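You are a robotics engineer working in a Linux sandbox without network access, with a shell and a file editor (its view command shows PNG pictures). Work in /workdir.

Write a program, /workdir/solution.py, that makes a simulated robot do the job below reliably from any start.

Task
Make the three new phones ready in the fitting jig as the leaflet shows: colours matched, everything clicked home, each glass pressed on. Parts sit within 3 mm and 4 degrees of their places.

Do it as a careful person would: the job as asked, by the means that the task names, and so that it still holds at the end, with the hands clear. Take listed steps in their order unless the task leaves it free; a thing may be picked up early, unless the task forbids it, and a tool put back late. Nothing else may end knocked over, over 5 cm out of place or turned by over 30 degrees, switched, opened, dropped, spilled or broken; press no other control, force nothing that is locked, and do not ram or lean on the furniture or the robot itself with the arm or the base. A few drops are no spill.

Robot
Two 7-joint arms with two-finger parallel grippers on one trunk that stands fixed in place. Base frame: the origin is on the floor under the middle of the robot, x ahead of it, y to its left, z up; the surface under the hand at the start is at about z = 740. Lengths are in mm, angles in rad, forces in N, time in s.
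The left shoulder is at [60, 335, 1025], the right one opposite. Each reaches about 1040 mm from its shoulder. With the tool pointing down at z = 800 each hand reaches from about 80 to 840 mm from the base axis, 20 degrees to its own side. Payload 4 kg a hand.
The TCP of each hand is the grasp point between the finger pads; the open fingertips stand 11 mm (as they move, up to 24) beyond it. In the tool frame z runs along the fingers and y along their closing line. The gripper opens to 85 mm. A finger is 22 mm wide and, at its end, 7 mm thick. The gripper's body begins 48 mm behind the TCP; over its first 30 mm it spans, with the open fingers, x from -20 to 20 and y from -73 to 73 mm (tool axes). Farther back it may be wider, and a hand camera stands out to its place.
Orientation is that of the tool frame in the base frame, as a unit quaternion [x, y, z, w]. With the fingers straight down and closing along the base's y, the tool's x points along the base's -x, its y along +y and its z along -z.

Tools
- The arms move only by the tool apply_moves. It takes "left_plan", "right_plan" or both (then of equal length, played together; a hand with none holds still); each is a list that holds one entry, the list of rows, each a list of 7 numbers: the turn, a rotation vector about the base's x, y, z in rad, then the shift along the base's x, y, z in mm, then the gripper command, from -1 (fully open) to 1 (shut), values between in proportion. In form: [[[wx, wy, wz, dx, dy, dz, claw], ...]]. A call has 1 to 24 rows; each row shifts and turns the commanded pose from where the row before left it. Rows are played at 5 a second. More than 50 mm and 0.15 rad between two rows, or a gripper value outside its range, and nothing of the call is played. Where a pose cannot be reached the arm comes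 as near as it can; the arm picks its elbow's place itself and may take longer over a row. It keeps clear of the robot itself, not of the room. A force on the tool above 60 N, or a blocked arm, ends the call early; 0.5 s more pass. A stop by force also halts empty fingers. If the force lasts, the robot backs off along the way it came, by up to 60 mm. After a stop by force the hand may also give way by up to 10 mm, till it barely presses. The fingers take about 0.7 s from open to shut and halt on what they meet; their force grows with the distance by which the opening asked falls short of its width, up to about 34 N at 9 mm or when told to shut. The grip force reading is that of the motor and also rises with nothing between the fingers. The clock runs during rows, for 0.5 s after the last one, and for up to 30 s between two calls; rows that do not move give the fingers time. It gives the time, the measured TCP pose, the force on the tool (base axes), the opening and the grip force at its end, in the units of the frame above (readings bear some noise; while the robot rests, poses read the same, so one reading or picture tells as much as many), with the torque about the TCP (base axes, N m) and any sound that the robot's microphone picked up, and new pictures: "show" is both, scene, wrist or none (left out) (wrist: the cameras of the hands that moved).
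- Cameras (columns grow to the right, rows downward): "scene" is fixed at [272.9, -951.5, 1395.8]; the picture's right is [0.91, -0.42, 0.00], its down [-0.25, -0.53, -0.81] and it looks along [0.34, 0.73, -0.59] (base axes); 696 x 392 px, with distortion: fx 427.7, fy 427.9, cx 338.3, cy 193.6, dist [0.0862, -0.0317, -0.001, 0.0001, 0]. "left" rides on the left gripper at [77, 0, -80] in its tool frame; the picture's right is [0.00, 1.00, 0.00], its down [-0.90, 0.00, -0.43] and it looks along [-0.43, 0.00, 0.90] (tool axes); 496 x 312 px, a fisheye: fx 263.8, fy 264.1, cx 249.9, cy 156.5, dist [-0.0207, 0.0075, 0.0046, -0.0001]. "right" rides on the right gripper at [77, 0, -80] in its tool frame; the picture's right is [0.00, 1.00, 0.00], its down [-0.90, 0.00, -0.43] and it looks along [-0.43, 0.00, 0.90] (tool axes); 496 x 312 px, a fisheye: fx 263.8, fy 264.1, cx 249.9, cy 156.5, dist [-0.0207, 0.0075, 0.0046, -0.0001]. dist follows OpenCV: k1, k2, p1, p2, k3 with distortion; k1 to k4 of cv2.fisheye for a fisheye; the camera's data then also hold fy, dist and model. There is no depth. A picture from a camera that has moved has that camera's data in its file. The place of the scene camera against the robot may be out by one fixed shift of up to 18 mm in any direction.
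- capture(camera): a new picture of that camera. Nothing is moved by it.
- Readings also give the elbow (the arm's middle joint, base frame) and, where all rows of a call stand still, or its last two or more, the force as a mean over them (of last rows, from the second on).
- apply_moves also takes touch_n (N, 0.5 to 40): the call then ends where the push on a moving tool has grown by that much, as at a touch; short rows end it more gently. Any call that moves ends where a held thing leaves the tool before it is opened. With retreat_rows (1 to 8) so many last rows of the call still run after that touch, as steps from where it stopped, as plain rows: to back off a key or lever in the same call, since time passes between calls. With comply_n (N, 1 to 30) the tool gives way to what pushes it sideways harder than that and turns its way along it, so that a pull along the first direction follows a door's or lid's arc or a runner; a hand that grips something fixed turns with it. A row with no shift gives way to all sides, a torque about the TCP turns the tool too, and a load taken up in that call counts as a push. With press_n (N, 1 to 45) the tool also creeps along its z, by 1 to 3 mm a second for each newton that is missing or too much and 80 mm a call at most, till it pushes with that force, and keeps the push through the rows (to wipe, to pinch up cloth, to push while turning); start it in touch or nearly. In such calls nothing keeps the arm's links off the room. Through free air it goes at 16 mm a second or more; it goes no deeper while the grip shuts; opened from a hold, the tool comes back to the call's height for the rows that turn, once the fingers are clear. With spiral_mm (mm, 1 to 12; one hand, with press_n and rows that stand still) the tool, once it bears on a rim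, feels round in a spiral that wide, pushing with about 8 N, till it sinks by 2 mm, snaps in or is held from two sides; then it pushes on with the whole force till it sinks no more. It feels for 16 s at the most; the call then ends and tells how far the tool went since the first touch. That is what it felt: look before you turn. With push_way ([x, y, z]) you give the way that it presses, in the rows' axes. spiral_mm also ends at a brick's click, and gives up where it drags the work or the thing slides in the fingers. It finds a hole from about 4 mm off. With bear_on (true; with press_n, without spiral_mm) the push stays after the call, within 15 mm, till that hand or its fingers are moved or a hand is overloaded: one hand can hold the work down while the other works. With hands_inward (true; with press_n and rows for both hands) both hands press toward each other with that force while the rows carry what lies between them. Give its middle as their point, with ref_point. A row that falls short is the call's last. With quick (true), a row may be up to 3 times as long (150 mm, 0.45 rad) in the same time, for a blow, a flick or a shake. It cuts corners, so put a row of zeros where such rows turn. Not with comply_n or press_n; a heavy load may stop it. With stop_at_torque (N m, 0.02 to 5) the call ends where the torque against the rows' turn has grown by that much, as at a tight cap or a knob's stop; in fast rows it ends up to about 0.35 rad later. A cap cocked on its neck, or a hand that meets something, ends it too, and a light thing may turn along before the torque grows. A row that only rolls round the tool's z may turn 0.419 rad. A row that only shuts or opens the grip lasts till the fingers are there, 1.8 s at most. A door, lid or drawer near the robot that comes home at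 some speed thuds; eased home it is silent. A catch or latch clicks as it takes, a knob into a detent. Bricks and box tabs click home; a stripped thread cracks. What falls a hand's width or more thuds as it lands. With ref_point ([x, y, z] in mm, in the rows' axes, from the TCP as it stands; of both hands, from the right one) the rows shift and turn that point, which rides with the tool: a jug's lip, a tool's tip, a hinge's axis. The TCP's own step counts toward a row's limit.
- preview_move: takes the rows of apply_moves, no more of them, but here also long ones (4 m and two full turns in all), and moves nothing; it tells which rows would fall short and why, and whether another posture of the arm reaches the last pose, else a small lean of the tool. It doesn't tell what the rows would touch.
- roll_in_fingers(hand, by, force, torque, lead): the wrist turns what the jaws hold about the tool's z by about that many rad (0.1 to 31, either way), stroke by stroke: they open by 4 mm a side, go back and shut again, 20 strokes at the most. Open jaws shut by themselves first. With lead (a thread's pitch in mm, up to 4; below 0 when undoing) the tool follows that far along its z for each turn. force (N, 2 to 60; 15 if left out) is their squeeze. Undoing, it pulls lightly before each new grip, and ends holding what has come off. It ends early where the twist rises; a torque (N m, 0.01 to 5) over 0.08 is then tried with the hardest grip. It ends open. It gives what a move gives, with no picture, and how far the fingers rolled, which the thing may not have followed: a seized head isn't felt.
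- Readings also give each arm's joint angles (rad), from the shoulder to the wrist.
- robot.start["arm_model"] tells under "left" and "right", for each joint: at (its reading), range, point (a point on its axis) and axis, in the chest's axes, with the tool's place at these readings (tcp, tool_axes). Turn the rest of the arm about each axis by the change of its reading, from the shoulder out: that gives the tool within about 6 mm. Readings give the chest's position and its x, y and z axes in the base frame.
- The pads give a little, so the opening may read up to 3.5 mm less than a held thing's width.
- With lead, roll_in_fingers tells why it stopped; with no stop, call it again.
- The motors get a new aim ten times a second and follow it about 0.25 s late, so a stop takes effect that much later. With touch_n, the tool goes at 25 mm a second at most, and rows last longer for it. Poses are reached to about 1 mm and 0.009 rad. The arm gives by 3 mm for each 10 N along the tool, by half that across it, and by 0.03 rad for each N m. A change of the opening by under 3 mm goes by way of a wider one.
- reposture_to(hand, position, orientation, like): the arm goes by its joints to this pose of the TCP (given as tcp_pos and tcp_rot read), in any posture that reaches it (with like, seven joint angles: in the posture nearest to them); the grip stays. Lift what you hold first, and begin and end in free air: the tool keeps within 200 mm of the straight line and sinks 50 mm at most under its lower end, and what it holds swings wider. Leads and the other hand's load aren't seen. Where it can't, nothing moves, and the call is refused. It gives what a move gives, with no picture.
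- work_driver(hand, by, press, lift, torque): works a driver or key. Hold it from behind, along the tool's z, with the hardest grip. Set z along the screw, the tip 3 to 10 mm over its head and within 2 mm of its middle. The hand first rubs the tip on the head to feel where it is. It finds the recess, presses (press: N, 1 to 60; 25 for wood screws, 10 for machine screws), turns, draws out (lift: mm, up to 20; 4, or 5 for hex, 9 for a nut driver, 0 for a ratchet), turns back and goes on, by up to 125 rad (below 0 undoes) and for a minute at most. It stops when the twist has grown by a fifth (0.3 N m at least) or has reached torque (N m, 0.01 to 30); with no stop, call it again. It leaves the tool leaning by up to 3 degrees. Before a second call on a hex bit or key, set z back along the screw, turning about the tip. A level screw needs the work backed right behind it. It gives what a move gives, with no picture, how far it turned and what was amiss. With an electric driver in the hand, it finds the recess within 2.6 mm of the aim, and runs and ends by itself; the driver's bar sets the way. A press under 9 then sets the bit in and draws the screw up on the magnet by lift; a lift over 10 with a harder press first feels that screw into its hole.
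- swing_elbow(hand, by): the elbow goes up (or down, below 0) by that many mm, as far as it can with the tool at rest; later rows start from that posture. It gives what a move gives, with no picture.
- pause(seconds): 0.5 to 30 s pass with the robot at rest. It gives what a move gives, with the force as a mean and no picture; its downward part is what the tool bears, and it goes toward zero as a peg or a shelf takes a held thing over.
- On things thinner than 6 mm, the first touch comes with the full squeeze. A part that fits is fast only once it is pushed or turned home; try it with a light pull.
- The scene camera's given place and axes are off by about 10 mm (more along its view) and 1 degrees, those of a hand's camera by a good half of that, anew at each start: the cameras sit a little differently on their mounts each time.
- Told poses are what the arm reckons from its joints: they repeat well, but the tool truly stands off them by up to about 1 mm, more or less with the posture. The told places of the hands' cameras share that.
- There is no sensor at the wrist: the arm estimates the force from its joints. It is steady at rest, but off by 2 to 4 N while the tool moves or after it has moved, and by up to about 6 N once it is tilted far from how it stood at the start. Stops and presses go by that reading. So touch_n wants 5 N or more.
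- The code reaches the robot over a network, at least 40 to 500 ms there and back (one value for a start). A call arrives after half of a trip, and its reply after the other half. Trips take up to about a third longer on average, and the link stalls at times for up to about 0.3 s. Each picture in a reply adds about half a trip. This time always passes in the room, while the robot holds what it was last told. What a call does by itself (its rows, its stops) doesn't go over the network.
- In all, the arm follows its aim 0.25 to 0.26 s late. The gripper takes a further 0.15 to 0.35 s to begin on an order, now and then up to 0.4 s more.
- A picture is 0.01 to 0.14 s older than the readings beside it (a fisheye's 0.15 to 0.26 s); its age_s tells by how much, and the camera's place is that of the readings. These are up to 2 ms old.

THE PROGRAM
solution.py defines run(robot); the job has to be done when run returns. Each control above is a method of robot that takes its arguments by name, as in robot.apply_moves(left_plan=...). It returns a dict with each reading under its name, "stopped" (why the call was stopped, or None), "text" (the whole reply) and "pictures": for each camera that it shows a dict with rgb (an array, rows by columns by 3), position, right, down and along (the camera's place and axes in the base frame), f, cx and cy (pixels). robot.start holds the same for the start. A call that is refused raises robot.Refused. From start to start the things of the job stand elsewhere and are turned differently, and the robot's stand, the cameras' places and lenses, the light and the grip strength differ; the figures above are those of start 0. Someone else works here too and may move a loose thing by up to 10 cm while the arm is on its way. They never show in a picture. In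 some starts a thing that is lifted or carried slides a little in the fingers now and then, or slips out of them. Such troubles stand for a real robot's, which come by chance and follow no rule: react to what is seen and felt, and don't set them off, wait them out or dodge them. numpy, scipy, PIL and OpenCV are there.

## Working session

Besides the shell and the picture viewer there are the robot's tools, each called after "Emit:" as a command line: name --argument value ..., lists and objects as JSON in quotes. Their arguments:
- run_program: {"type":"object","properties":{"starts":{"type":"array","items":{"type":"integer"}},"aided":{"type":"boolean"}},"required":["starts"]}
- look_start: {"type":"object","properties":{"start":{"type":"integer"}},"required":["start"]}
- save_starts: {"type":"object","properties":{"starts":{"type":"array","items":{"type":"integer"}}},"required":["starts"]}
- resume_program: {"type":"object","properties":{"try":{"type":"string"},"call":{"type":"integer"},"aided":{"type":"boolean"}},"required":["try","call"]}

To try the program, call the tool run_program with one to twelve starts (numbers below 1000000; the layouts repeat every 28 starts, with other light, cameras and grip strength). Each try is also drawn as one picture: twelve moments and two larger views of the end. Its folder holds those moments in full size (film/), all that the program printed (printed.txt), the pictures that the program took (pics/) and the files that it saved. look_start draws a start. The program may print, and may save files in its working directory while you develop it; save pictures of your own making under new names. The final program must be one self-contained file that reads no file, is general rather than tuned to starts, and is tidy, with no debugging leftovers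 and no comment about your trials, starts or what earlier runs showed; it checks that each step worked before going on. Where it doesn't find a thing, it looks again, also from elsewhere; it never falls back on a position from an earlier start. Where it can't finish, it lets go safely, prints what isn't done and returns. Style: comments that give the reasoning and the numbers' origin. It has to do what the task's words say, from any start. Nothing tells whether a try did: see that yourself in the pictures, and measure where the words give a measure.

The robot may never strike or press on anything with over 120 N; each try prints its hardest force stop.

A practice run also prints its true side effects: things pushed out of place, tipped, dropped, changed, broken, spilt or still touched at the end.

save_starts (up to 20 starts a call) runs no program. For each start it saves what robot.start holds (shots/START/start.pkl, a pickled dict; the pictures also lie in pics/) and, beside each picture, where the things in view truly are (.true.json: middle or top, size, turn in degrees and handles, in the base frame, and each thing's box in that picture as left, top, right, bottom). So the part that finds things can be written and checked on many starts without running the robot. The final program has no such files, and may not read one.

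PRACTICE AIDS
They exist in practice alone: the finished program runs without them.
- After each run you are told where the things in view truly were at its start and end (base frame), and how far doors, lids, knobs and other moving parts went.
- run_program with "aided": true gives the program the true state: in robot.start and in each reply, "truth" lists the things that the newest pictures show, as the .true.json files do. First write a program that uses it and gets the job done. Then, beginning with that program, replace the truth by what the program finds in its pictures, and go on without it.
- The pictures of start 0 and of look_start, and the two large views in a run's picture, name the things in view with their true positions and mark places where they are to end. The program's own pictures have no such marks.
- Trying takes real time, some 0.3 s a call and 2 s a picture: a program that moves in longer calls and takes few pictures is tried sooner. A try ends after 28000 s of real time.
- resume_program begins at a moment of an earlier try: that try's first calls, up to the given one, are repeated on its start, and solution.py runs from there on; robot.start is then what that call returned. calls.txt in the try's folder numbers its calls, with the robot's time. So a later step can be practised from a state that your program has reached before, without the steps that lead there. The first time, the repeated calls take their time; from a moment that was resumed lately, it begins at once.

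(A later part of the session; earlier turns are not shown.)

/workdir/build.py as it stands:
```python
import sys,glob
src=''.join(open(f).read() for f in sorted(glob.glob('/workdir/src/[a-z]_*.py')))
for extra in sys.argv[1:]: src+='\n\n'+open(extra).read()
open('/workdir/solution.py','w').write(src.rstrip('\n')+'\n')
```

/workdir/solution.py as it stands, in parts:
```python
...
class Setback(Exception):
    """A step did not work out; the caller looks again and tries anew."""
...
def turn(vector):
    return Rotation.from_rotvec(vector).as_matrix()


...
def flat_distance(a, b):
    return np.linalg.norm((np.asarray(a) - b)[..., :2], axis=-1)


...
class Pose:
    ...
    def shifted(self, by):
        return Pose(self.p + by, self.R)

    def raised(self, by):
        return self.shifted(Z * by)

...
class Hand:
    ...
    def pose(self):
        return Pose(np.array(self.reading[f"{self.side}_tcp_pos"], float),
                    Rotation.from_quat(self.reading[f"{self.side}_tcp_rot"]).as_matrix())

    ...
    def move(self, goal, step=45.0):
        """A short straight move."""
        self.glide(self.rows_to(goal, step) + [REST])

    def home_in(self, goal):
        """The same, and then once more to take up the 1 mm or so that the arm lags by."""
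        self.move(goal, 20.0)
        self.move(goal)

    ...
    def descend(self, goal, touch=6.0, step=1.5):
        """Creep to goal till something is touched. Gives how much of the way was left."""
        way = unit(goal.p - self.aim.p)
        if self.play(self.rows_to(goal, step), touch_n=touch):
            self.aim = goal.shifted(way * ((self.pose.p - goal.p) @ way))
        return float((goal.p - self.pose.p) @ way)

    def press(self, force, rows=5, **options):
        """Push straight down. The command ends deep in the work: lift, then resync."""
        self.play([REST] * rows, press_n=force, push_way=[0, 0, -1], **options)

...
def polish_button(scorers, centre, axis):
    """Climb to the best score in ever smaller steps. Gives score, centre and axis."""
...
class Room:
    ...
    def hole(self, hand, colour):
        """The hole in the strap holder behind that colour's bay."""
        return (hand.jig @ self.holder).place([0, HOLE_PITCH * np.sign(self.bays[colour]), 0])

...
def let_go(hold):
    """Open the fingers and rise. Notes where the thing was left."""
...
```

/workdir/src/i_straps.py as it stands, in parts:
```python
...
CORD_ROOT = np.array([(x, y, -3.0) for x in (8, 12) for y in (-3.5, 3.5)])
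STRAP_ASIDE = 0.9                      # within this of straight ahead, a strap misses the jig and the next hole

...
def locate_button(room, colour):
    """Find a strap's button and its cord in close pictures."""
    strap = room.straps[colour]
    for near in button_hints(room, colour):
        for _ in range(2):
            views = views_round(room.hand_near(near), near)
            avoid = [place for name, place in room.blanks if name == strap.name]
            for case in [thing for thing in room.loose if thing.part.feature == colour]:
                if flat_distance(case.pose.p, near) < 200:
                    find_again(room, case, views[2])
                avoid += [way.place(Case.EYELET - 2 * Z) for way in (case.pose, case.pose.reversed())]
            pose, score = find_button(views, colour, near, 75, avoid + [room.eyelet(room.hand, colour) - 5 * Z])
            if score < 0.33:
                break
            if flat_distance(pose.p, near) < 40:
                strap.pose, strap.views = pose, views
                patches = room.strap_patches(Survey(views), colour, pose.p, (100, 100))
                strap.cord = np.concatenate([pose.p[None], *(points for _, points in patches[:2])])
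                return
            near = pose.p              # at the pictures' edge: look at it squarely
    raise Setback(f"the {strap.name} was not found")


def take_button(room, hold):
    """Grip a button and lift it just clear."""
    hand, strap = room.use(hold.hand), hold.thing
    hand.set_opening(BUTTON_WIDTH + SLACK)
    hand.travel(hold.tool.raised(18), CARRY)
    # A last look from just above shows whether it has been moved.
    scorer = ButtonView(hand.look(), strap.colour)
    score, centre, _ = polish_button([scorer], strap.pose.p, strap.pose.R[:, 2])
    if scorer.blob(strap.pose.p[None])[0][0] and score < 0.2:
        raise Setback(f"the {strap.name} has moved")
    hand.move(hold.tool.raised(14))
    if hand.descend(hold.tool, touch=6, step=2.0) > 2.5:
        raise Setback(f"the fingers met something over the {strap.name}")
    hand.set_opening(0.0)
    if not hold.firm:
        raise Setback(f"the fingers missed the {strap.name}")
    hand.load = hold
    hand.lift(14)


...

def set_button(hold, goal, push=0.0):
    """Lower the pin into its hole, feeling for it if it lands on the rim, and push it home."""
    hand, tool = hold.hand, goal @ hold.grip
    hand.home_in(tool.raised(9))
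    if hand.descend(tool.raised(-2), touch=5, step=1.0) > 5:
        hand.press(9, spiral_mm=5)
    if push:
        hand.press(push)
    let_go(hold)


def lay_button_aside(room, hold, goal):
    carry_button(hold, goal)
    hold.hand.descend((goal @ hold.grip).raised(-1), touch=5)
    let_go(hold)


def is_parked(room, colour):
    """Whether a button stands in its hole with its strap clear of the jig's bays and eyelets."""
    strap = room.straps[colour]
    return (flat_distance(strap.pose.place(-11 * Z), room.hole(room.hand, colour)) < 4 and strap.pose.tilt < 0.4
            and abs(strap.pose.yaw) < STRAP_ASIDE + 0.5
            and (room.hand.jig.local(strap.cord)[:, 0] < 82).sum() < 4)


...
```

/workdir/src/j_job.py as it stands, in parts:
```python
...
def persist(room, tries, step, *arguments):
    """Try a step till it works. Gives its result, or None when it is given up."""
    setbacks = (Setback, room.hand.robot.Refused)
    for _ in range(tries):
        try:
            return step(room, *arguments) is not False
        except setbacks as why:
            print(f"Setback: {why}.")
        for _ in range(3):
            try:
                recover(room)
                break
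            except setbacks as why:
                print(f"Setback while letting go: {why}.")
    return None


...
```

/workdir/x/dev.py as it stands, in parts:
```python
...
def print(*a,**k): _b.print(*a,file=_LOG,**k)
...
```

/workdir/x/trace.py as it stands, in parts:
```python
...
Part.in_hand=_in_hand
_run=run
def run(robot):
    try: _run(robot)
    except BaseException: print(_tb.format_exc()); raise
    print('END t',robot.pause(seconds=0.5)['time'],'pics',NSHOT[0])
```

```bash
cd /workdir; python3 - <<'EOF'
import re
p='src/i_straps.py'; s=open(p).read()
old=s[s.index('def set_button'):s.index('def lay_button_aside')]
new='''def set_button(hold, goal, push=0.0):
    """Lower the pin into its hole, and push it home.

    If it lands on the rim, 6 mm too high, it hops on from spot to spot; rubbing round for the
    hole would drag the light holder along.
    """
    hand, tool = hold.hand, goal @ hold.grip
    hand.home_in(tool.raised(10))
    for hop in HOPS:
        spot = tool.shifted(turn(Z * hand.yaw) @ [*hop, 0])
        if any(hop):
            hand.move(spot.raised(hand.aim.p[2] + 2.5 - spot.p[2]))
        if hand.descend(spot.raised(-2), touch=5, step=1.0) < 5.5:
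            break
    if push:
        hand.press(push)
    let_go(hold)


'''
s=s.replace(old,new)
s=s.replace('''STRAP_ASIDE = 0.9 ''','''# A hole takes a pin from about 1 mm off. The pads centre a button across them, not along them.
HOPS = [(0, 0), (-1.8, 0), (1.8, 0), (0, 1.8), (0, -1.8), (-3.4, 0), (3.4, 0), *product((-2, 2), repeat=2), (0, 0)]
STRAP_ASIDE = 0.9 ''')
s=s.replace("room.hole(room.hand, colour)) < 4 and strap.pose.tilt < 0.4","room.hole(room.hand, colour)) < 8 and strap.pose.tilt < 0.4")
s=s.replace("strap.pose, strap.views = pose, views","strap.pose = pose")
s=s.replace("score, centre, _ = polish_button([scorer], strap.pose.p, strap.pose.R[:, 2])","score = polish_button([scorer], strap.pose.p, strap.pose.R[:, 2])[0]")
s=s.replace("if flat_distance(case.pose.p, near) < 200:","if flat_distance(case.pose.p, near) < 130:")
open(p,'w').write(s)
p='x/trace.py'; s=open(p).read()
s=s.replace("_run=run\n",'''_persist=persist
def persist(room,tries,step,*a):
    def guarded(*b):
        try: return step(*b)
        except (Setback,room.hand.robot.Refused): raise
        except Exception: print('CRASH',_tb.format_exc()); raise Setback('crash')
    return _persist(room,tries,guarded,*a)
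_run=run
_T0=_t.time()
''').replace("'pics',NSHOT[0])","'pics',NSHOT[0],'wall',int(_t.time()-_T0),'cpu',int(_t.process_time()))")
open(p,'w').write(s)
EOF
python3 build.py x/dev.py x/trace.py; python3 -c "
import runpy,os; os.chdir('/tmp'); runpy.run_path('/workdir/solution.py')"
```

```text
(no output)
```

Emit:
run_program --starts '[35,36,28,29,30,37]' --aided true

```text
start 35: the program ran to its end; ended at 858 s after 499 calls; force stops 0; side effects: none; picture: runs/016_start35/film.png
truly, at the start (base frame, mm): compact case middle [554.0, 143.0, 743.0], turned -88.0 degrees; screen glass middle [720.0, -280.0, 757.0], turned -91.0 degrees; compact case middle [534.0, 357.0, 743.0], turned -80.0 degrees; screen glass middle [728.0, -391.0, 757.0], turned 7.0 degrees; compact case middle [494.0, 247.0, 743.0], turned -80.0 degrees; screen glass middle [714.0, -507.0, 754.0], turned -106.0 degrees; compact phone middle [714.0, 357.0, 755.0], turned -92.0 degrees; front bumper middle [395.0, -215.0, 754.0], turned -70.0 degrees; strap button middle [431.0, -12.0, 750.0], turned -107.0 degrees; compact phone middle [711.0, 269.0, 755.0], turned -92.0 degrees; front bumper middle [427.0, -300.0, 754.0], turned -70.0 degrees; strap button middle [663.0, -183.0, 754.0], turned -35.0 degrees; compact phone middle [709.0, 181.0, 755.0], turned -92.0 degrees; front bumper middle [458.0, -384.0, 754.0], turned -70.0 degrees; strap button middle [380.0, 60.0, 750.0], turned -5.0 degrees; hand strap middle [481.0, -22.0, 752.0]
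truly, at the end (base frame, mm): compact case middle [554.0, 122.0, 743.0], turned -90.0 degrees; screen glass middle [572.0, -67.0, 771.0], turned 89.0 degrees; compact case middle [580.0, -65.0, 755.0], turned -90.0 degrees; screen glass middle [574.0, -163.0, 771.0], turned -90.0 degrees; compact case middle [580.0, -165.0, 755.0], turned -90.0 degrees; screen glass middle [714.0, -507.0, 754.0], turned -106.0 degrees; compact phone middle [714.0, 357.0, 755.0], turned -92.0 degrees; front bumper middle [573.0, -65.0, 763.0], turned -90.0 degrees; strap button middle [693.0, 20.0, 754.0], turned -94.0 degrees; compact phone middle [572.0, -165.0, 758.0], turned -90.0 degrees; front bumper middle [573.0, -164.0, 762.0], turned 90.0 degrees; strap button middle [645.0, -53.0, 763.0], turned -93.0 degrees; compact phone middle [573.0, -65.0, 758.0], turned -90.0 degrees; front bumper middle [458.0, -384.0, 754.0], turned -70.0 degrees; strap button middle [644.0, -153.0, 763.0], turned -97.0 degrees; bumper rest middle [427.0, -300.0, 745.0], turned -70.0 degrees

start 36: the program ran to its end; ended at 2355 s after 1558 calls; force stops 0; side effects: none; picture: runs/016_start36/film.png
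truly, at the start (base frame, mm): compact case middle [560.0, 205.0, 743.0], turned -88.0 degrees; screen glass middle [704.0, -203.0, 757.0], turned 94.0 degrees; compact case middle [552.0, 415.0, 743.0], turned -81.0 degrees; screen glass middle [679.0, -432.0, 757.0], turned 164.0 degrees; compact case middle [458.0, 306.0, 743.0], turned -105.0 degrees; screen glass middle [792.0, -437.0, 755.0], turned -99.0 degrees; compact phone middle [712.0, 373.0, 755.0], turned -90.0 degrees; front bumper middle [550.0, -255.0, 754.0], turned -95.0 degrees; strap button middle [667.0, 33.0, 750.0], turned -167.0 degrees; compact phone middle [712.0, 285.0, 755.0], turned -90.0 degrees; front bumper middle [543.0, -344.0, 754.0], turned -95.0 degrees; strap button middle [765.0, -72.0, 747.0], turned -112.0 degrees; compact phone middle [712.0, 197.0, 755.0], turned -90.0 degrees; front bumper middle [536.0, -434.0, 754.0], turned -95.0 degrees; strap button middle [377.0, 118.0, 750.0], turned 24.0 degrees; phone rest middle [712.0, 285.0, 745.0], turned -90.0 degrees
truly, at the end (base frame, mm): compact case middle [580.0, 85.0, 755.0], turned -90.0 degrees; screen glass middle [572.0, -116.0, 771.0], turned 91.0 degrees; compact case middle [580.0, -15.0, 755.0], turned -90.0 degrees; screen glass middle [679.0, -432.0, 757.0], turned 164.0 degrees; compact case middle [579.0, -115.0, 755.0], turned -89.0 degrees; screen glass middle [792.0, -437.0, 755.0], turned -99.0 degrees; compact phone middle [572.0, -115.0, 758.0], turned -89.0 degrees; front bumper middle [573.0, 85.0, 762.0], turned 90.0 degrees; strap button middle [696.0, 69.0, 760.0], turned 110.0 degrees; compact phone middle [573.0, -15.0, 758.0], turned -90.0 degrees; front bumper middle [573.0, -15.0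, 762.0], turned 90.0 degrees; strap button middle [645.0, -3.0, 763.0], turned -82.0 degrees; compact phone middle [573.0, 85.0, 758.0], turned -90.0 degrees; front bumper middle [572.0, -115.0, 762.0], turned 90.0 degrees; strap button middle [644.0, -102.0, 763.0], turned -98.0 degrees; bumper rest middle [543.0, -344.0, 745.0], turned -95.0 degrees

start 28: the program ran to its end; ended at 1906 s after 915 calls; force stops 0; side effects: none; picture: runs/016_start28/film.png
truly, at the start (base frame, mm): compact case middle [536.0, 107.0, 743.0], turned -93.0 degrees; screen glass middle [722.0, -382.0, 757.0], turned -91.0 degrees; compact case middle [542.0, 322.0, 743.0], turned -106.0 degrees; screen glass middle [721.0, -462.0, 757.0], turned -91.0 degrees; compact case middle [550.0, 191.0, 743.0], turned -92.0 degrees; screen glass middle [756.0, -567.0, 757.0], turned -71.0 degrees; compact phone middle [715.0, 288.0, 755.0], turned -91.0 degrees; front bumper middle [543.0, -374.0, 754.0], turned -112.0 degrees; strap button middle [594.0, 189.0, 749.0], turned -43.0 degrees; compact phone middle [713.0, 200.0, 755.0], turned -91.0 degrees; front bumper middle [509.0, -457.0, 754.0], turned -112.0 degrees; strap button middle [579.0, -292.0, 747.0], turned 164.0 degrees; compact phone middle [712.0, 112.0, 755.0], turned -91.0 degrees; front bumper middle [475.0, -540.0, 754.0], turned -112.0 degrees; strap button middle [483.0, -226.0, 755.0], turned -146.0 degrees; hand strap middle [525.0, -216.0, 755.0]
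truly, at the end (base frame, mm): compact case middle [580.0, -15.0, 755.0], turned -90.0 degrees; screen glass middle [574.0, -15.0, 771.0], turned -91.0 degrees; compact case middle [579.0, -115.0, 755.0], turned -90.0 degrees; screen glass middle [574.0, -214.0, 771.0], turned 90.0 degrees; compact case middle [580.0, -215.0, 755.0], turned -90.0 degrees; screen glass middle [756.0, -567.0, 757.0], turned -71.0 degrees; compact phone middle [573.0, -215.0, 758.0], turned -90.0 degrees; front bumper middle [573.0, -15.0, 762.0], turned -90.0 degrees; strap button middle [645.0, -3.0, 763.0], turned -94.0 degrees; compact phone middle [572.0, -115.0, 758.0], turned -90.0 degrees; front bumper middle [569.0, -110.0, 765.0], turned -74.0 degrees; strap button middle [644.0, -103.0, 763.0], turned -112.0 degrees; compact phone middle [573.0, -15.0, 758.0], turned -90.0 degrees; front bumper middle [573.0, -215.0, 762.0], turned 90.0 degrees; strap button middle [645.0, -203.0, 763.0], turned -96.0 degrees; bumper rest middle [509.0, -457.0, 745.0], turned -112.0 degrees

start 29: the program ran to its end; ended at 1340 s after 850 calls; force stops 0; side effects: none; picture: runs/016_start29/film.png
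truly, at the start (base frame, mm): compact case middle [604.0, 136.0, 743.0], turned -86.0 degrees; screen glass middle [768.0, -278.0, 757.0], turned -94.0 degrees; compact case middle [558.0, 355.0, 743.0], turned -103.0 degrees; screen glass middle [762.0, -358.0, 757.0], turned -94.0 degrees; compact case middle [568.0, 233.0, 743.0], turned -81.0 degrees; screen glass middle [753.0, -482.0, 757.0], turned 136.0 degrees; compact phone middle [762.0, 323.0, 755.0], turned -90.0 degrees; front bumper middle [503.0, -258.0, 754.0], turned -111.0 degrees; strap button middle [785.0, -191.0, 750.0], turned -46.0 degrees; compact phone middle [762.0, 235.0, 755.0], turned -90.0 degrees; front bumper middle [471.0, -342.0, 754.0], turned -111.0 degrees; strap button middle [719.0, -97.0, 747.0], turned 153.0 degrees; compact phone middle [762.0, 147.0, 755.0], turned -90.0 degrees; front bumper middle [440.0, -426.0, 754.0], turned -111.0 degrees; strap button middle [510.0, 43.0, 750.0], turned -129.0 degrees; hand strap middle [560.0, 34.0, 754.0]
truly, at the end (base frame, mm): compact case middle [630.0, 35.0, 755.0], turned -90.0 degrees; screen glass middle [624.0, -63.0, 771.0], turned 90.0 degrees; compact case middle [630.0, -65.0, 755.0], turned -90.0 degrees; screen glass middle [762.0, -358.0, 757.0], turned -94.0 degrees; compact case middle [628.0, -165.0, 755.0], turned -90.0 degrees; screen glass middle [753.0, -482.0, 757.0], turned 136.0 degrees; compact phone middle [757.0, 325.0, 755.0], turned -92.0 degrees; front bumper middle [623.0, 35.0, 762.0], turned -91.0 degrees; strap button middle [695.0, 47.0, 763.0], turned -103.0 degrees; compact phone middle [623.0, -65.0, 758.0], turned -90.0 degrees; front bumper middle [623.0, -64.0, 762.0], turned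 -90.0 degrees; strap button middle [695.0, -52.0, 763.0], turned -95.0 degrees; compact phone middle [623.0, 35.0, 758.0], turned -90.0 degrees; front bumper middle [440.0, -426.0, 754.0], turned -111.0 degrees; strap button middle [693.0, -153.0, 763.0], turned -92.0 degrees; bumper rest middle [471.0, -342.0, 745.0], turned -111.0 degrees

start 30: the program ran to its end; ended at 1882 s after 1116 calls; force stops 0; side effects: none; picture: runs/016_start30/film.png
truly, at the start (base frame, mm): compact case middle [554.0, 193.0, 743.0], turned -88.0 degrees; screen glass middle [711.0, -250.0, 757.0], turned -88.0 degrees; compact case middle [549.0, 406.0, 743.0], turned -73.0 degrees; screen glass middle [767.0, -465.0, 755.0], turned 137.0 degrees; compact case middle [522.0, 295.0, 743.0], turned -86.0 degrees; screen glass middle [608.0, -522.0, 749.0], turned -71.0 degrees; compact phone middle [712.0, 373.0, 755.0], turned -90.0 degrees; front bumper middle [564.0, -232.0, 754.0], turned -90.0 degrees; strap button middle [454.0, 113.0, 750.0], turned 72.0 degrees; compact phone middle [712.0, 285.0, 755.0], turned -90.0 degrees; front bumper middle [564.0, -322.0, 754.0], turned -90.0 degrees; strap button middle [670.0, -128.0, 750.0], turned -49.0 degrees; compact phone middle [712.0, 197.0, 755.0], turned -90.0 degrees; front bumper middle [564.0, -412.0, 754.0], turned -90.0 degrees; strap button middle [667.0, 127.0, 750.0], turned 37.0 degrees; bumper rest middle [564.0, -322.0, 745.0], turned -90.0 degrees
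truly, at the end (base frame, mm): compact case middle [580.0, 85.0, 755.0], turned -90.0 degrees; screen glass middle [574.0, 87.0, 771.0], turned 90.0 degrees; compact case middle [579.0, -15.0, 755.0], turned -90.0 degrees; screen glass middle [571.0, -15.0, 771.0], turned 89.0 degrees; compact case middle [580.0, -115.0, 755.0], turned -90.0 degrees; screen glass middle [574.0, -115.0, 771.0], turned 89.0 degrees; compact phone middle [573.0, -115.0, 758.0], turned -91.0 degrees; front bumper middle [573.0, 85.0, 762.0], turned 90.0 degrees; strap button middle [645.0, 97.0, 763.0], turned -95.0 degrees; compact phone middle [572.0, -15.0, 758.0], turned -90.0 degrees; front bumper middle [572.0, -15.0, 762.0], turned 90.0 degrees; strap button middle [644.0, -3.0, 763.0], turned -96.0 degrees; compact phone middle [573.0, 85.0, 758.0], turned -90.0 degrees; front bumper middle [573.0, -115.0, 762.0], turned 90.0 degrees; strap button middle [645.0, -103.0, 763.0], turned -80.0 degrees; bumper rest middle [564.0, -322.0, 745.0], turned -90.0 degrees

start 37: the program ran to its end; ended at 1208 s after 694 calls; force stops 0; side effects: none; picture: runs/016_start37/film.png
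truly, at the start (base frame, mm): compact case middle [554.0, 193.0, 743.0], turned -88.0 degrees; screen glass middle [700.0, -190.0, 758.0], turned -163.0 degrees; compact case middle [492.0, 375.0, 743.0], turned -91.0 degrees; screen glass middle [708.0, -478.0, 749.0], turned 90.0 degrees; compact case middle [562.0, 280.0, 743.0], turned -87.0 degrees; screen glass middle [730.0, -342.0, 757.0], turned 86.0 degrees; compact phone middle [710.0, 413.0, 755.0], turned -89.0 degrees; front bumper middle [501.0, -254.0, 754.0], turned -110.0 degrees; strap button middle [421.0, -148.0, 750.0], turned 21.0 degrees; compact phone middle [712.0, 325.0, 755.0], turned -89.0 degrees; front bumper middle [470.0, -339.0, 754.0], turned -110.0 degrees; strap button middle [452.0, 45.0, 750.0], turned -160.0 degrees; compact phone middle [713.0, 237.0, 755.0], turned -89.0 degrees; front bumper middle [440.0, -424.0, 754.0], turned -110.0 degrees; strap button middle [416.0, 150.0, 750.0], turned 15.0 degrees; hand strap middle [492.0, 16.0, 754.0]
truly, at the end (base frame, mm): compact case middle [580.0, 85.0, 755.0], turned -90.0 degrees; screen glass middle [574.0, 86.0, 771.0], turned 89.0 degrees; compact case middle [580.0, -15.0, 755.0], turned -90.0 degrees; screen glass middle [573.0, -113.0, 771.0], turned -90.0 degrees; compact case middle [580.0, -115.0, 755.0], turned -90.0 degrees; screen glass middle [573.0, -14.0, 771.0], turned -90.0 degrees; compact phone middle [573.0, -115.0, 758.0], turned -90.0 degrees; front bumper middle [573.0, 85.0, 762.0], turned -91.0 degrees; strap button middle [645.0, 96.0, 763.0], turned -94.0 degrees; compact phone middle [573.0, -15.0, 758.0], turned -90.0 degrees; front bumper middle [572.0, -15.0, 762.0], turned -90.0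 degrees; strap button middle [645.0, -4.0, 763.0], turned -110.0 degrees; compact phone middle [573.0, 85.0, 758.0], turned -91.0 degrees; front bumper middle [581.0, -138.0, 762.0], turned -90.0 degrees; strap button middle [644.0, -103.0, 763.0], turned -89.0 degrees; bumper rest middle [470.0, -339.0, 745.0], turned -110.0 degrees
```

```bash
cd /workdir; for s in 35 36 28 29 30 37; do echo "#### $s"; grep -E "^(==|Setback|CRASH|END|Not done|All)" runs/016_start$s/log.txt | cut -c1-120 | awk '{printf "%s; ", $0} END {print ""}' | sed 's/== //g; s/ pic [0-9]*//g; s/Setback: //g' | cut -c1-3800; done
```

```text
#### 35
park blue t=87.1; park pink t=174.8; park green t=221.2; pink case -> pink t=289.9; the fingers missed the pink case.; pink case -> pink t=307.5; the fingers missed the pink case.; pink case -> pink t=321.7; the fingers missed the pink case.; pink case -> pink t=342.4; the fingers met something over the pink case.; pink case -> pink t=353.1; the fingers met something over the pink case.; pink case -> pink t=364.4; the fingers met something over the pink case.; pink case -> pink t=375.5; the fingers met something over the pink case.; pink case -> pink t=386.8; the fingers met something over the pink case.; blue case -> blue t=397.6; green case -> green t=425.6; phone -> blue t=453.8; phone -> green t=482.4; bumper -> blue t=515.8; bumper -> green t=547.2; glass -> blue t=584.4; the glass did not click home.; glass -> blue t=655.9; glass -> green t=697.3; pin blue t=756.8; pin green t=808.0; Not done: the pink case in the pink bay.; Not done: the phone in the pink bay.; Not done: the bumper in the pink bay.; Not done: the glass in the pink bay.; Not done: the strap in the pink bay.; END t 858.2 pics 114 wall 1347 cpu 96; 
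#### 36
park pink t=70.2; the pink strap would not stand in the holder.; park pink t=307.2; the pink strap's button cannot be gripped where it lies.; park pink t=411.0; the left hand was stopped as it rose (stopped in row 1 (left hand): the held thing left the tool; the commanded; park pink t=440.2; the pink strap's button cannot be gripped where it lies.; park pink t=491.9; the pink strap's button cannot be gripped where it lies.; park blue t=501.3; park green t=562.8; pink case -> pink t=621.9; blue case -> blue t=651.5; green case -> green t=685.4; the fingers missed the green case.; green case -> green t=705.1; phone -> pink t=741.8; phone -> blue t=767.6; phone -> green t=798.5; bumper -> pink t=825.4; bumper -> blue t=868.4; bumper -> green t=903.3; glass -> pink t=937.6; the glass did not click home.; glass -> pink t=1006.4; the right hand was stopped as it rose (stopped in row 3 (right hand): the held thing left the tool; the command; glass -> pink t=1040.4; the glass did not click home.; glass -> pink t=1108.2; the glass did not click home.; glass -> pink t=1163.7; the glass did not click home.; glass -> pink t=1220.5; the glass did not click home.; glass -> pink t=1276.7; the glass has moved.; glass -> pink t=1284.4; the glass did not click home.; glass -> blue t=1340.8; the glass did not click home.; glass -> blue t=1396.2; the glass did not click home.; glass -> blue t=1451.7; the glass did not click home.; glass -> blue t=1505.5; the right hand was stopped as it rose (stopped in row 3 (right hand): the held thing left the tool; the command; glass -> blue t=1539.1; the glass did not click home.; glass -> blue t=1605.6; the glass did not click home.; glass -> blue t=1671.6; the glass did not click home.; glass -> blue t=1727.1; the glass did not click home.; glass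 -> green t=1793.7; the glass did not click home.; glass -> green t=1849.1; the glass did not click home.; glass -> green t=1903.6; the glass did not click home.; glass -> green t=1957.9; the glass did not click home.; glass -> green t=2024.3; the glass did not click home.; glass -> green t=2091.4; pin pink t=2114.8; park pink t=2127.6; the pink strap's button cannot be gripped where it lies.; pin pink t=2141.1; park pink t=2146.3; the pink strap's button cannot be gripped where it lies.; pin pink t=2158.9; park pink t=2164.9; the pink strap's button cannot be gripped where it lies.; pin pink t=2178.2; park pink t=2183.3; the pink strap's button cannot be gripped where it lies.; pin pink t=2196.1; park pink t=2201.3; the pink strap's button cannot be gripped where it lies.; pin pink t=2215.8; park pink t=2221.1; the pink strap's button had to be set upright first.; pin blue t=2233.9; pin green t=2278.0; Not done: the glass in the pink bay.; Not done: the strap in the pink bay.; Not done: the glass in the blue bay.; END t 2355.4 pics 307 wall 3440 cpu 203; 
#### 28
park green t=93.3; park blue t=198.8; park pink t=268.6; pink case -> pink t=337.9; blue case -> blue t=373.6; green case -> green t=435.4; phone -> pink t=477.0; phone -> blue t=515.5; phone -> green t=550.2; bumper -> pink t=590.6; bumper -> blue t=632.6; bumper -> green t=676.9; glass -> pink t=721.3; the glass did not click home.; glass -> pink t=783.7; the glass did not click home.; glass -> pink t=868.3; the glass did not click home.; glass -> pink t=940.9; glass -> blue t=989.2; the right hand fell short of its goal (stopped in row 7 (right hand): the held thing left the tool; the command; glass -> blue t=1030.3; the glass does not lie right.; glass -> blue t=1090.5; the glass did not click home.; glass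 -> blue t=1155.6; the glass has moved.; glass -> blue t=1168.2; the glass has moved.; glass -> blue t=1180.4; the glass has moved.; glass -> blue t=1198.2; the glass did not click home.; glass -> blue t=1256.9; the glass did not click home.; glass -> green t=1332.5; the glass did not click home.; glass -> green t=1405.0; the glass did not click home.; glass -> green t=1488.7; the glass did not click home.; glass -> green t=1573.2; the glass did not click home.; glass -> green t=1656.2; pin pink t=1715.6; pin blue t=1766.6; pin green t=1831.5; Not done: the glass in the blue bay.; END t 1905.5 pics 181 wall 2690 cpu 126; 
#### 29
park blue t=70.5; park pink t=189.3; park green t=249.3; pink case -> pink t=325.7; blue case -> blue t=358.8; green case -> green t=403.9; phone -> pink t=430.9; phone -> blue t=456.6; phone -> green t=483.7; the phone has moved.; phone -> green t=493.0; the phone has moved.; phone -> green t=505.4; the phone has moved.; phone -> green t=531.5; CRASH Traceback (most recent call last):; crash.; phone -> green t=533.9; CRASH Traceback (most recent call last):; crash.; phone -> green t=536.0; CRASH Traceback (most recent call last):; crash.; phone -> green t=538.0; CRASH Traceback (most recent call last):; crash.; phone -> green t=540.0; CRASH Traceback (most recent call last):; crash.; bumper -> pink t=542.0; bumper -> blue t=572.2; glass -> pink t=598.5; the glass did not click home.; glass -> pink t=672.4; the glass has moved.; glass -> pink t=686.4; the glass has moved.; glass -> pink t=694.7; the glass has moved.; glass -> pink t=709.1; the glass did not click home.; glass -> pink t=778.8; the glass did not click home.; glass -> pink t=846.0; the glass did not click home.; glass -> pink t=901.5; the glass did not click home.; glass -> blue t=958.4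; the glass did not click home.; glass -> blue t=1014.9; the glass did not click home.; glass -> blue t=1070.0; the glass did not click home.; glass -> blue t=1137.0; pin pink t=1167.9; pin blue t=1215.8; the right hand fell short of its goal (stopped in row 3 (right hand): the held thing left the tool; the command; pin blue t=1232.7; pin green t=1280.4; Not done: the glass in the pink bay.; Not done: the phone in the green bay.; Not done: the bumper in the green bay.; Not done: the glass in the green bay.; END t 1339.8 pics 174 wall 2085 cpu 142; 
#### 30
park blue t=77.1; park pink t=155.9; park green t=216.4; pink case -> pink t=276.9; blue case -> blue t=306.7; green case -> green t=340.6; phone -> pink t=370.8; phone -> blue t=399.3; phone -> green t=432.3; bumper -> pink t=463.1; bumper -> blue t=504.4; the right hand fell short of its goal (stopped in row 8 (right hand): the held thing left the tool; the command; bumper -> blue t=526.9; the fingers missed the bumper.; bumper -> blue t=539.1; the right hand fell short of its goal (stopped in row 5 (right hand): the held thing left the tool; the command; bumper -> blue t=556.1; bumper -> green t=585.9; glass -> pink t=622.5; the glass did not click home.; glass -> pink t=696.0; glass -> blue t=735.3; the glass did not click home.; glass -> blue t=806.2; the glass did not click home.; glass -> blue t=867.8; the glass did not click home.; glass -> blue t=928.5; the glass did not click home.; glass -> blue t=988.9; the glass did not click home.; glass -> blue t=1064.0; glass -> green t=1117.2; the glass did not click home.; glass -> green t=1201.4; the glass did not click home.; glass -> green t=1272.8; the glass did not click home.; glass -> green t=1334.3; the glass did not click home.; glass -> green t=1395.0; the glass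 did not click home.; glass -> green t=1466.3; the glass did not click home.; glass -> green t=1538.8; the glass did not click home.; glass -> green t=1611.0; the glass did not click home.; pin pink t=1696.7; pin blue t=1759.8; pin green t=1813.1; Not done: the glass in the green bay.; END t 1881.5 pics 214 wall 2700 cpu 136; 
#### 37
park blue t=81.5; park pink t=167.0; park green t=244.2; pink case -> pink t=304.0; blue case -> blue t=333.2; green case -> green t=363.5; phone -> pink t=390.2; the left hand fell short of its goal (stopped in row 12 (left hand): the held thing left the tool; the commande; phone -> pink t=409.5; phone -> blue t=435.0; phone -> green t=466.9; bumper -> pink t=500.6; bumper -> blue t=534.1; bumper -> green t=560.9; glass -> pink t=597.1; glass -> blue t=654.2; glass -> green t=698.2; the glass did not click home.; glass -> green t=782.8; the glass does not lie right.; glass -> green t=809.3; the glass did not click home.; glass -> green t=878.2; the glass does not lie right.; glass -> green t=918.9; the glass did not click home.; glass -> green t=966.4; the glass did not click home.; glass -> green t=995.5; the fingers missed the glass.; glass -> green t=1013.9; the fingers missed the glass.; pin pink t=1032.5; pin blue t=1085.7; pin green t=1137.2; Not done: the glass in the green bay.; END t 1207.5 pics 146 wall 1925 cpu 113; 
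```

```bash
cd /workdir; awk '/^== glass/{f=1} /^== pin/{f=0} f' runs/016_start35/log.txt | cut -c1-250; echo; awk '/^== glass/{f=1} /^== pin/{f=0} f' runs/016_start30/log.txt | cut -c1-250 | head -60
```

```text
== glass -> blue t=584.4 pic 85
   p85 find True glass [ 719.4 -281.4  748.8] y179.2 t0.0 | true-est [ 0.6  1.4 -1.3] yaw -1 tilt 0
   took right w1.9 pitch 0 tool yaw -181 glass [ 719.4 -281.4  748.8] y179.3 t0.0 | true-est [ 0.6  1.4 -1.3] yaw -1 tilt 0
   p87 in hand [-2.5 -0.4  0.4] [ 0.1 99.5  7.9] | true-est [ 0.9  1.  -1.1] yaw 180 tilt 0
      >> r t 615.7 [572.4 -65.1 794.9] ['TOUCH']
   touch err [0.3 0.2 5.4] rot [-2.   7.5  3.8] F [-1.4, 0.2, 1.0]
   release [573.6 -65.2 762.8] y0.1 t0.2 F [-2.6, -1.1, 14.3] w1.9 heard ''
   p88 lies [ 2.  -0.3] glass [574.1 -65.  761.5] y-0.1 t0.0 | true-est [-0.1  1.  -0. ] yaw 180 tilt 0
   pushed [572.3 -65.7 763.5] heard ''
   p89 lies [ 2.9 -0.9] glass [575.2 -65.6 760.9] y-179.6 t0.0 | true-est [-1.2  1.6  0.6] yaw 180 tilt 0
   pushed [540.3 -65.7 763.5] heard ''
   p90 lies [ 3.2 -0.6] glass [575.5 -65.5 761.2] y0.1 t0.0 | true-est [-1.5  1.5  0.3] yaw 180 tilt 0
   pushed [604.3 -65.8 763.5] heard ''
   p91 lies [2.1 0.7] glass [574.1 -65.  762.5] y0.3 t0.0 | true-est [-0.1  1.  -1. ] yaw 180 tilt 0
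Setback: the glass did not click home.
== glass -> blue t=655.9 pic 92
   p92 find True glass [574.9 -65.4 760.7] y0.4 t0.0 | true-est [-0.9  1.4  0.8] yaw 180 tilt 0
   took right w1.9 pitch 0 tool yaw -0 glass [574.2 -65.1 761.4] y-0.3 t0.0 | true-est [-0.2  1.1  0.1] yaw 180 tilt 0
   p94 in hand [-1.9 -0.4  2. ] [-0.  65.2  3.8] | true-est [ 0.5  1.3 -1.5] yaw 180 tilt 0
      >> r t 674.5 [572.7 -65.4 792.6] ['TOUCH']
   touch err [ 0.1 -0.1  4.8] rot [ 4.1  7.2 -0.1] F [-0.8, 0.3, 3.2]
      >> r t 693.1 [568.8 -62.4 788.2] ['the right tool went since the first touch: [-4.5, 2.2, -1.8]', 'heard: pop']
   release [569.7 -62.4 762.2] y-0.9 t2.6 F [0.9, -3.2, 9.2] w1.9 heard 'heard: pop'
   p95 lies [ 3.  -0.2] glass [570.4 -67.6 761.6] y-0.7 t0.0 | true-est [-0.4  1.6 -0.1] yaw 180 tilt 0
== glass -> green t=697.3 pic 96
   p96 find True glass [ 727.4 -392.7  747. ] y97.4 t0.0 | true-est [-0.4  0.7  0.5] yaw 97 tilt 0
   took right w1.9 pitch 0 tool yaw -263 glass [ 727.7 -392.9  747.5] y97.1 t0.0 | true-est [-0.7  0.9  0. ] yaw 97 tilt 0
   p98 in hand [-1.6 -0.6 -7.7] [-0.2 48.  11.6] | true-est [ 0.8  1.1 -0.7] yaw 0 tilt 0
      >> r t 734.0 [ 572.1 -164.8  800.8] ['TOUCH']
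   touch err [0.1 0.3 3.4] rot [1.7 0.  3.7] F [-1.9, -0.1, 2.7]
      >> r t 752.6 [ 572.2 -163.   797.4] ['the right tool went since the first touch: [-0.2, 1.7, -1.9]', 'heard: pop']
   release [ 572.4 -163.8  761.8] y-0.3 t0.4 F [-2.3, -6.8, 7.8] w1.9 heard 'heard: pop'
   p99 lies [ 2.6 -1. ] glass [ 573.8 -164.2  760.8] y0.5 t0.0 | true-est [-0.8  1.2  0.7] yaw 0 tilt 0

== glass -> pink t=622.5 pic 87
   p87 find True glass [ 708.7 -249.3  747.6] y-178.3 t0.0 | true-est [ 2.3 -0.7 -0.1] yaw 2 tilt 0
   took right w1.9 pitch 0 tool yaw -178 glass [ 709.  -249.6  748.5] y-178.5 t0.0 | true-est [ 2.  -0.4 -1. ] yaw 2 tilt 0
   p89 in hand [-0.5  0.  -0. ] [ 0.  -0.  -1.3] | true-est [ 0.9  0.6 -1.8] yaw 179 tilt 0
      >> r t 654.7 [571.2  83.9 791.1] ['TOUCH']
   touch err [-0.3 -0.5  1.4] rot [-6.   2.   0.9] F [-1.5, -0.6, 1.2]
   release [571.2  84.4 763. ] y-0.1 t0.0 F [-5.1, -3.6, 16.1] w1.9 heard ''
   p90 lies [ 1.1 -0.6] glass [571.   83.4 761.2] y-0.2 t0.0 | true-est [1.  1.6 0.3] yaw 180 tilt 0
   pushed [570.9  84.4 763.5] heard ''
   p91 lies [ 0.8 -0.2] glass [571.5  83.8 761.6] y-0.1 t0.0 | true-est [ 1.5  1.2 -0.1] yaw 180 tilt 0
   pushed [538.9  84.5 763.5] heard ''
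   p92 lies [2.3 0.3] glass [573.1  83.6 762.1] y-0.2 t0.0 | true-est [-0.1  1.4 -0.6] yaw 180 tilt 0
   pushed [602.9  84.3 763.5] heard ''
   p93 lies [0.8 0.1] glass [571.5  83.8 761.9] y-0.2 t0.0 | true-est [ 1.5  1.2 -0.4] yaw 180 tilt 0
Setback: the glass did not click home.
== glass -> pink t=696.0 pic 94
   p94 find True glass [572.1  83.7 763.4] y-0.7 t0.0 | true-est [ 0.9  1.3 -1.9] yaw 180 tilt 0
   took right w1.9 pitch 0 tool yaw -0 glass [571.6  83.9 761.7] y-0.0 t0.0 | true-est [ 1.4  1.1 -0.2] yaw 180 tilt 0
   p96 in hand [-1.3 -0.3  0.6] [ -0.1 107.5   1.6] | true-est [ 0.9  0.6 -1. ] yaw 180 tilt 0
      >> r t 714.5 [569.1  85.7 796. ] ['TOUCH']
   touch err [-0.2  1.1  6.9] rot [-4.4 -4.6  7.6] F [-1.6, -0.6, 0.2]
      >> r t 732.3 [570.7  87.2 789.2] ['the right tool went since the first touch: [0.8, 1.3, -1.6]', 'heard: pop', 'stopped in row 5 (right hand): it sank and bears again, or is held from two sides; the commanded pose is now the measured one']
   release [572.6  86.6 761.9] y0.3 t1.0 F [-1.5, -1.7, 0.7] w1.9 heard 'heard: pop'
   p97 lies [ 2.9 -0.5] glass [573.2  86.2 761.3] y-0.0 t0.0 | true-est [0.8 0.8 0.2] yaw 180 tilt 0
== glass -> blue t=735.3 pic 98
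   p98 find True glass [ 765.9 -463.8  745.4] y46.7 t0.0 | true-est [ 1.1 -1.2  0.1] yaw 227 tilt 6
   took right w1.9 pitch 4 tool yaw -133 glass [ 765.6 -464.4  744.6] y47.1 t0.0 | true-est [ 1.4 -0.6  0.9] yaw 227 tilt 6
   p100 in hand [-0.7  0.4  2.3] [  0.1  72.5 -10.8] | true-est [ 0.7 -0.3 -0.6] yaw 0 tilt 5
      >> r t 765.1 [572.  -15.8 789. ] ['TOUCH']
   touch err [0.8 0.2 0.7] rot [-3.5 -1.5 -0.6] F [-1.6, 1.1, 0.1]
   release [572.2 -14.7 762. ] y-0.2 t0.4 F [-5.5, -2.4, 16.6] w1.9 heard ''
   p101 lies [ 1.6 -0.5] glass [572.1 -16.  761.3] y0.2 t0.0 | true-est [0.9 1.  0.2] yaw 0 tilt 0
   pushed [570.7 -15.6 763.5] heard ''
   p102 lies [ 1.4 -0.4] glass [572.1 -15.7 761.4] y0.1 t0.0 | true-est [0.9 0.7 0.1] yaw 0 tilt 0
   pushed [538.7 -15.5 763.5] heard ''
   p103 lies [ 2.9 -0. ] glass [573.6 -15.8 761.8] y0.3 t0.0 | true-est [-0.6  0.8 -0.3] yaw 0 tilt 0
   pushed [602.7 -15.7 763.5] heard ''
   p104 lies [ 1.3 -0.6] glass [572.  -15.4 761.2] y0.1 t0.0 | true-est [1.  0.4 0.3] yaw 0 tilt 0
Setback: the glass did not click home.
== glass -> blue t=806.2 pic 105
   p105 find True glass [571.9 -15.5 760.9] y0.2 t0.0 | true-est [1.1 0.5 0.6] yaw 0 tilt 0
   took right w1.9 pitch 0 tool yaw -0 glass [572.  -15.6 761.1] y0.0 t0.0 | true-est [1.  0.6 0.4] yaw 0 tilt 0
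   p107 in hand None
   touch err [ 0.6 -0.1 -1. ] rot [-2.  -2.   6.2] F [-2.7, 0.2, 0.8]
   release [571.7 -15.5 760.4] y0.1 t0.2 F [-6.0, -2.1, 16.1] w1.9 heard ''
   p108 lies [ 1.8 -0.5] glass [572.4 -16.2 761.3] y-0.2 t0.0 | true-est [0.6 1.2 0.2] yaw 0 tilt 0
   pushed [570.7 -15.6 763.5] heard ''
   p109 lies [ 2.  -0.4] glass [572.6 -16.3 761.4] y-0.1 t0.0 | true-est [0.4 1.3 0.1] yaw 0 tilt 0
   pushed [538.7 -15.5 763.5] heard ''
   p110 lies [ 3.2 -0.1] glass [573.8 -16.4 761.7] y-0.2 t0.0 | true-est [-0.8  1.4 -0.2] yaw 0 tilt 0
   pushed [602.7 -15.7 763.5] heard ''
   p111 lies [ 1.8 -0.4] glass [572.4 -16.2 761.4] y-0.1 t0.0 | true-est [0.6 1.2 0.1] yaw 0 tilt 0
Setback: the glass did not click home.
== glass -> blue t=867.8 pic 112
   p112 find True glass [573.1 -16.  762.7] y0.1 t0.0 | true-est [-0.1  1.  -1.2] yaw 0 tilt 0
   took right w1.9 pitch 0 tool yaw 0 glass [572.3 -16.1 761.3] y-0.0 t0.0 | true-est [0.7 1.1 0.2] yaw 0 tilt 0
   p114 in hand [ 0.3 -0.5  0. ] [-0.   0.   2.6] | true-est [1.  0.7 0.2] yaw 0 tilt 0
   touch err [ 0.2  0.3 -0.3] rot [ 4.  -4.   0.8] F [-2.1, -0.7, 5.2]
   release [571.6 -14.6 761.4] y-0.2 t0.5 F [-4.0, -2.3, 16.6] w1.9 heard ''
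   p115 lies [ 0.5 -0.2] glass [570.7 -15.6 761.6] y-0.7 t0.0 | true-est [ 1.3  0.6 -0.1] yaw 0 tilt 0
```

```bash
cd /workdir; grep -l "pop" runs/00*/printed.txt runs/01[01]*/printed.txt runs/00*/log.txt runs/01[01]*/log.txt 2>/dev/null; for f in $(grep -l "pop" runs/00*/printed.txt runs/01[01]*/printed.txt 2>/dev/null); do echo $f; grep -B14 -A8 "pop" $f | cut -c1-230 | head -60; done; ls v | head -50
```

```text
runs/007_start2/printed.txt
runs/007_start2/printed.txt
press t 68.8 r [573.2, 85.6, 778.3] err [1.2 0.1 0. ] [ 2. -4. -3.] F [-5.2, -4.7, 20.9] w 61.6 g 20.7
      {'name': 'front bumper', 'centre': [573.0, 86.0, 761.0], 'size': [62.0, 127.0, 5.0], 'yaw': -90.0, 'tilt': 0, 'foot_top_z': [759.0, 764.0]}
press t 71.0 r [575.0, 85.7, 770.6] err [0. 0. 0.] [  0. -10.  -3.] F [-3.7, -7.2, 25.2] w 61.6 g 20.9
      {'name': 'front bumper', 'centre': [573.0, 85.0, 762.0], 'size': [62.0, 127.0, 5.0], 'yaw': -90.0, 'tilt': 0, 'foot_top_z': [759.0, 764.0]}
 t 74.8 r [572.3, 85.2, 811.8] err [ -2.7  -0.5 -18.8] [-4. -2. -3.] F [0.9, -0.6, 0.2] w 74.0 g 0.0
      {'name': 'front bumper', 'centre': [573.0, 85.0, 762.0], 'size': [62.0, 127.0, 5.0], 'yaw': -90.0, 'tilt': 0, 'foot_top_z': [759.0, 764.0]}
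 t 77.8 r [709.4, -249.2, 829.9] err [-0.6  0.8 -0.1] [ 7.86  8.14 -0.91] F [-0.2, 0.6, 1.7] w 24.8 g 0.1
 t 79.5 r [710.0, -249.7, 777.2] err [0.  0.3 0.2] [3.93 4.07 7.09] F [0.5, 0.2, -0.4] w 24.8 g 0.1
grip t 80.8 r [709.9, -249.6, 777.1] err [-0.1  0.4  0.1] [3.93 4.07 7.09] F [0.4, 0.0, -0.2] w 2.0 g 29.7
 t 82.7 r [709.8, -249.5, 826.6] err [-0.2  0.5 -0.4] [3.93 4.07 7.09] F [0.4, -0.7, 0.0] w 2.0 g 29.5
      {'name': 'screen glass', 'centre': [710.0, -249.0, 807.0], 'size': [52.0, 117.0, 19.0], 'yaw': -88.0, 'tilt': 0, 'foot_top_z': [797.0, 816.0]}
      {'name': 'glass stand', 'centre': [713.0, -330.0, 744.0], 'size': [240.0, 128.0, 8.0], 'yaw': -88.0, 'tilt': 0, 'foot_top_z': [740.0, 748.0]}
 t 86.5 r [572.3, 85.9, 829.8] err [ 0.3  0.4 -0.2] [10.   -3.99  1.  ] F [0.4, -1.0, -0.1] w 2.0 g 29.5
 t 88.8 r [572.2, 86.7, 797.2] err [ 0.2  1.2 -0.8] [6. 0. 1.] F [-0.4, -2.0, 0.0] w 2.0 g 29.1
   >> ['heard: pop', "stopped in row 10 (right hand): the force on the tool changed by as much as was asked; the commanded pose now lies on the row's line, as far along as the tool got"]
touch t 91.7 r [572.1, 86.5, 791.7] err [0.1 1.  0. ] [8. 0. 1.] F [-0.4, -0.3, 2.4] w 2.0 g 29.7
      {'name': 'screen glass', 'centre': [573.0, 87.0, 772.0], 'size': [52.0, 117.0, 19.0], 'yaw': -90.0, 'tilt': 1, 'foot_top_z': [762.0, 782.0]}
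press t 94.0 r [572.2, 86.4, 791.5] err [0.2 0.9 0. ] [10.  0.  1.] F [-2.8, -3.0, 9.5] w 2.0 g 29.3
      {'name': 'screen glass', 'centre': [573.0, 87.0, 772.0], 'size': [52.0, 117.0, 19.0], 'yaw': -90.0, 'tilt': 1, 'foot_top_z': [762.0, 782.0]}
press t 96.3 r [572.2, 86.4, 791.4] err [0.2 0.9 0. ] [12.   -1.99  1.  ] F [-6.3, -5.8, 20.9] w 2.0 g 29.5
      {'name': 'screen glass', 'centre': [573.0, 87.0, 772.0], 'size': [52.0, 117.0, 19.0], 'yaw': -90.0, 'tilt': 1, 'foot_top_z': [761.0, 782.0]}
press t 98.5 r [572.3, 86.4, 791.3] err [0.3 0.9 0. ] [12.   -1.99  1.  ] F [-9.5, -9.3, 30.9] w 2.0 g 29.2
      {'name': 'screen glass', 'centre': [573.0, 87.0, 771.0], 'size': [52.0, 117.0, 19.0], 'yaw': -90.0, 'tilt': 1, 'foot_top_z': [761.0, 782.0]}
a.png
b.png
c.png
d.png
m.png
ph26.png
ph27.png
```

```bash
cd /workdir; for s in 28 29 30 35 36 37; do echo "## $s"; awk '/^== glass/{f=1} /^== pin/{f=0} f' runs/016_start$s/log.txt | grep -E "release|pop" | cut -c1-200 | grep -B0 "pop"; done
```

```text
## 28
      >> r t 984.1 [572.1 -15.8 788.5] ['the right tool went since the first touch: [0.4, -0.7, -1.4]', 'heard: pop']
   release [573.  -16.  762.8] y-0.5 t0.8 F [-3.3, 6.6, 8.6] w2.0 heard 'heard: pop'
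--
      >> r t 1081.4 [ 570.5 -114.4  795.9] ['the right tool went since the first touch: [-2.7, 0.6, -1.2]', 'heard: pop, pop']
   release [ 570.3 -114.6  762.1] y0.4 t0.8 F [1.3, -1.1, 8.4] w2.0 heard 'heard: pop, pop'
--
      >> r t 1710.6 [ 571.6 -213.4  791.5] ['the right tool went since the first touch: [0.4, 1.9, -1.3]', 'heard: pop']
   release [ 573.6 -213.9  763.4] y1.1 t0.2 F [-1.3, -3.4, 7.9] w2.0 heard 'heard: pop'
## 29
      >> r t 1165.3 [622.8 -63.1 789.4] ['the right tool went since the first touch: [1.0, 0.7, -1.5]', 'heard: pop', 'stopped in row 5 (right hand): it sank and bears again, or is held from two sides
   release [624.8 -63.4 762.1] y0.3 t0.3 F [0.7, 1.5, -1.2] w2.0 heard 'heard: pop'
## 30
      >> r t 732.3 [570.7  87.2 789.2] ['the right tool went since the first touch: [0.8, 1.3, -1.6]', 'heard: pop', 'stopped in row 5 (right hand): it sank and bears again, or is held from two sides;
   release [572.6  86.6 761.9] y0.3 t1.0 F [-1.5, -1.7, 0.7] w1.9 heard 'heard: pop'
--
      >> r t 1112.9 [569.9 -15.3 794.6] ['the right tool went since the first touch: [-1.4, -1.6, 0.0]', 'heard: pop']
   release [569.8 -15.9 766.6] y-0.9 t0.8 F [4.4, 1.9, 7.1] w1.9 heard 'heard: pop'
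## 35
      >> r t 693.1 [568.8 -62.4 788.2] ['the right tool went since the first touch: [-4.5, 2.2, -1.8]', 'heard: pop']
   release [569.7 -62.4 762.2] y-0.9 t2.6 F [0.9, -3.2, 9.2] w1.9 heard 'heard: pop'
      >> r t 752.6 [ 572.2 -163.   797.4] ['the right tool went since the first touch: [-0.2, 1.7, -1.9]', 'heard: pop']
   release [ 572.4 -163.8  761.8] y-0.3 t0.4 F [-2.3, -6.8, 7.8] w1.9 heard 'heard: pop'
## 36
      >> r t 2109.3 [ 571.4 -116.4  789.9] ['heard: pop']
   release [ 573.8 -115.4  760.8] y0.1 t0.4 F [-1.6, 0.1, 16.0] w2.1 heard 'heard: popheard: snap'
## 37
      >> r t 649.8 [574.3  85.2 788.7] ['the right tool went since the first touch: [-0.1, -0.2, -2.4]', 'heard: pop, pop']
   release [573.1  85.4 762.3] y-1.9 t0.4 F [-1.2, 3.8, 6.6] w2.0 heard 'heard: pop, pop'
      >> r t 695.5 [571.6 -13.4 789.6] ['the right tool went since the first touch: [-1.8, 0.6, -1.3]', 'heard: pop', 'stopped in row 5 (right hand): it sank and bears again, or is held from two sides
   release [570.9 -13.7 763.1] y-0.4 t0.1 F [0.5, 0.2, 0.7] w2.0 heard 'heard: pop'
--
      >> r t 802.5 [ 572.3 -113.8  789.2] ['heard: pop']
   release [ 572.6 -114.3  763.7] y0.0 t0.7 F [-3.0, 0.6, 13.1] w2.4 heard 'heard: pop'
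      >> r t 805.2 [ 572.  -113.8  789.3] ['heard: pop']
--
      >> r t 913.3 [ 573.8 -118.5  788.6] ['the right tool went since the first touch: [0.8, -4.1, -1.3]', 'heard: pop', 'stopped in row 5 (right hand): it sank and bears again, or is held from two si
   release [ 574.1 -118.5  762.6] y-1.0 t0.7 F [-1.6, 2.0, 1.7] w2.0 heard 'heard: snapheard: pop'
```

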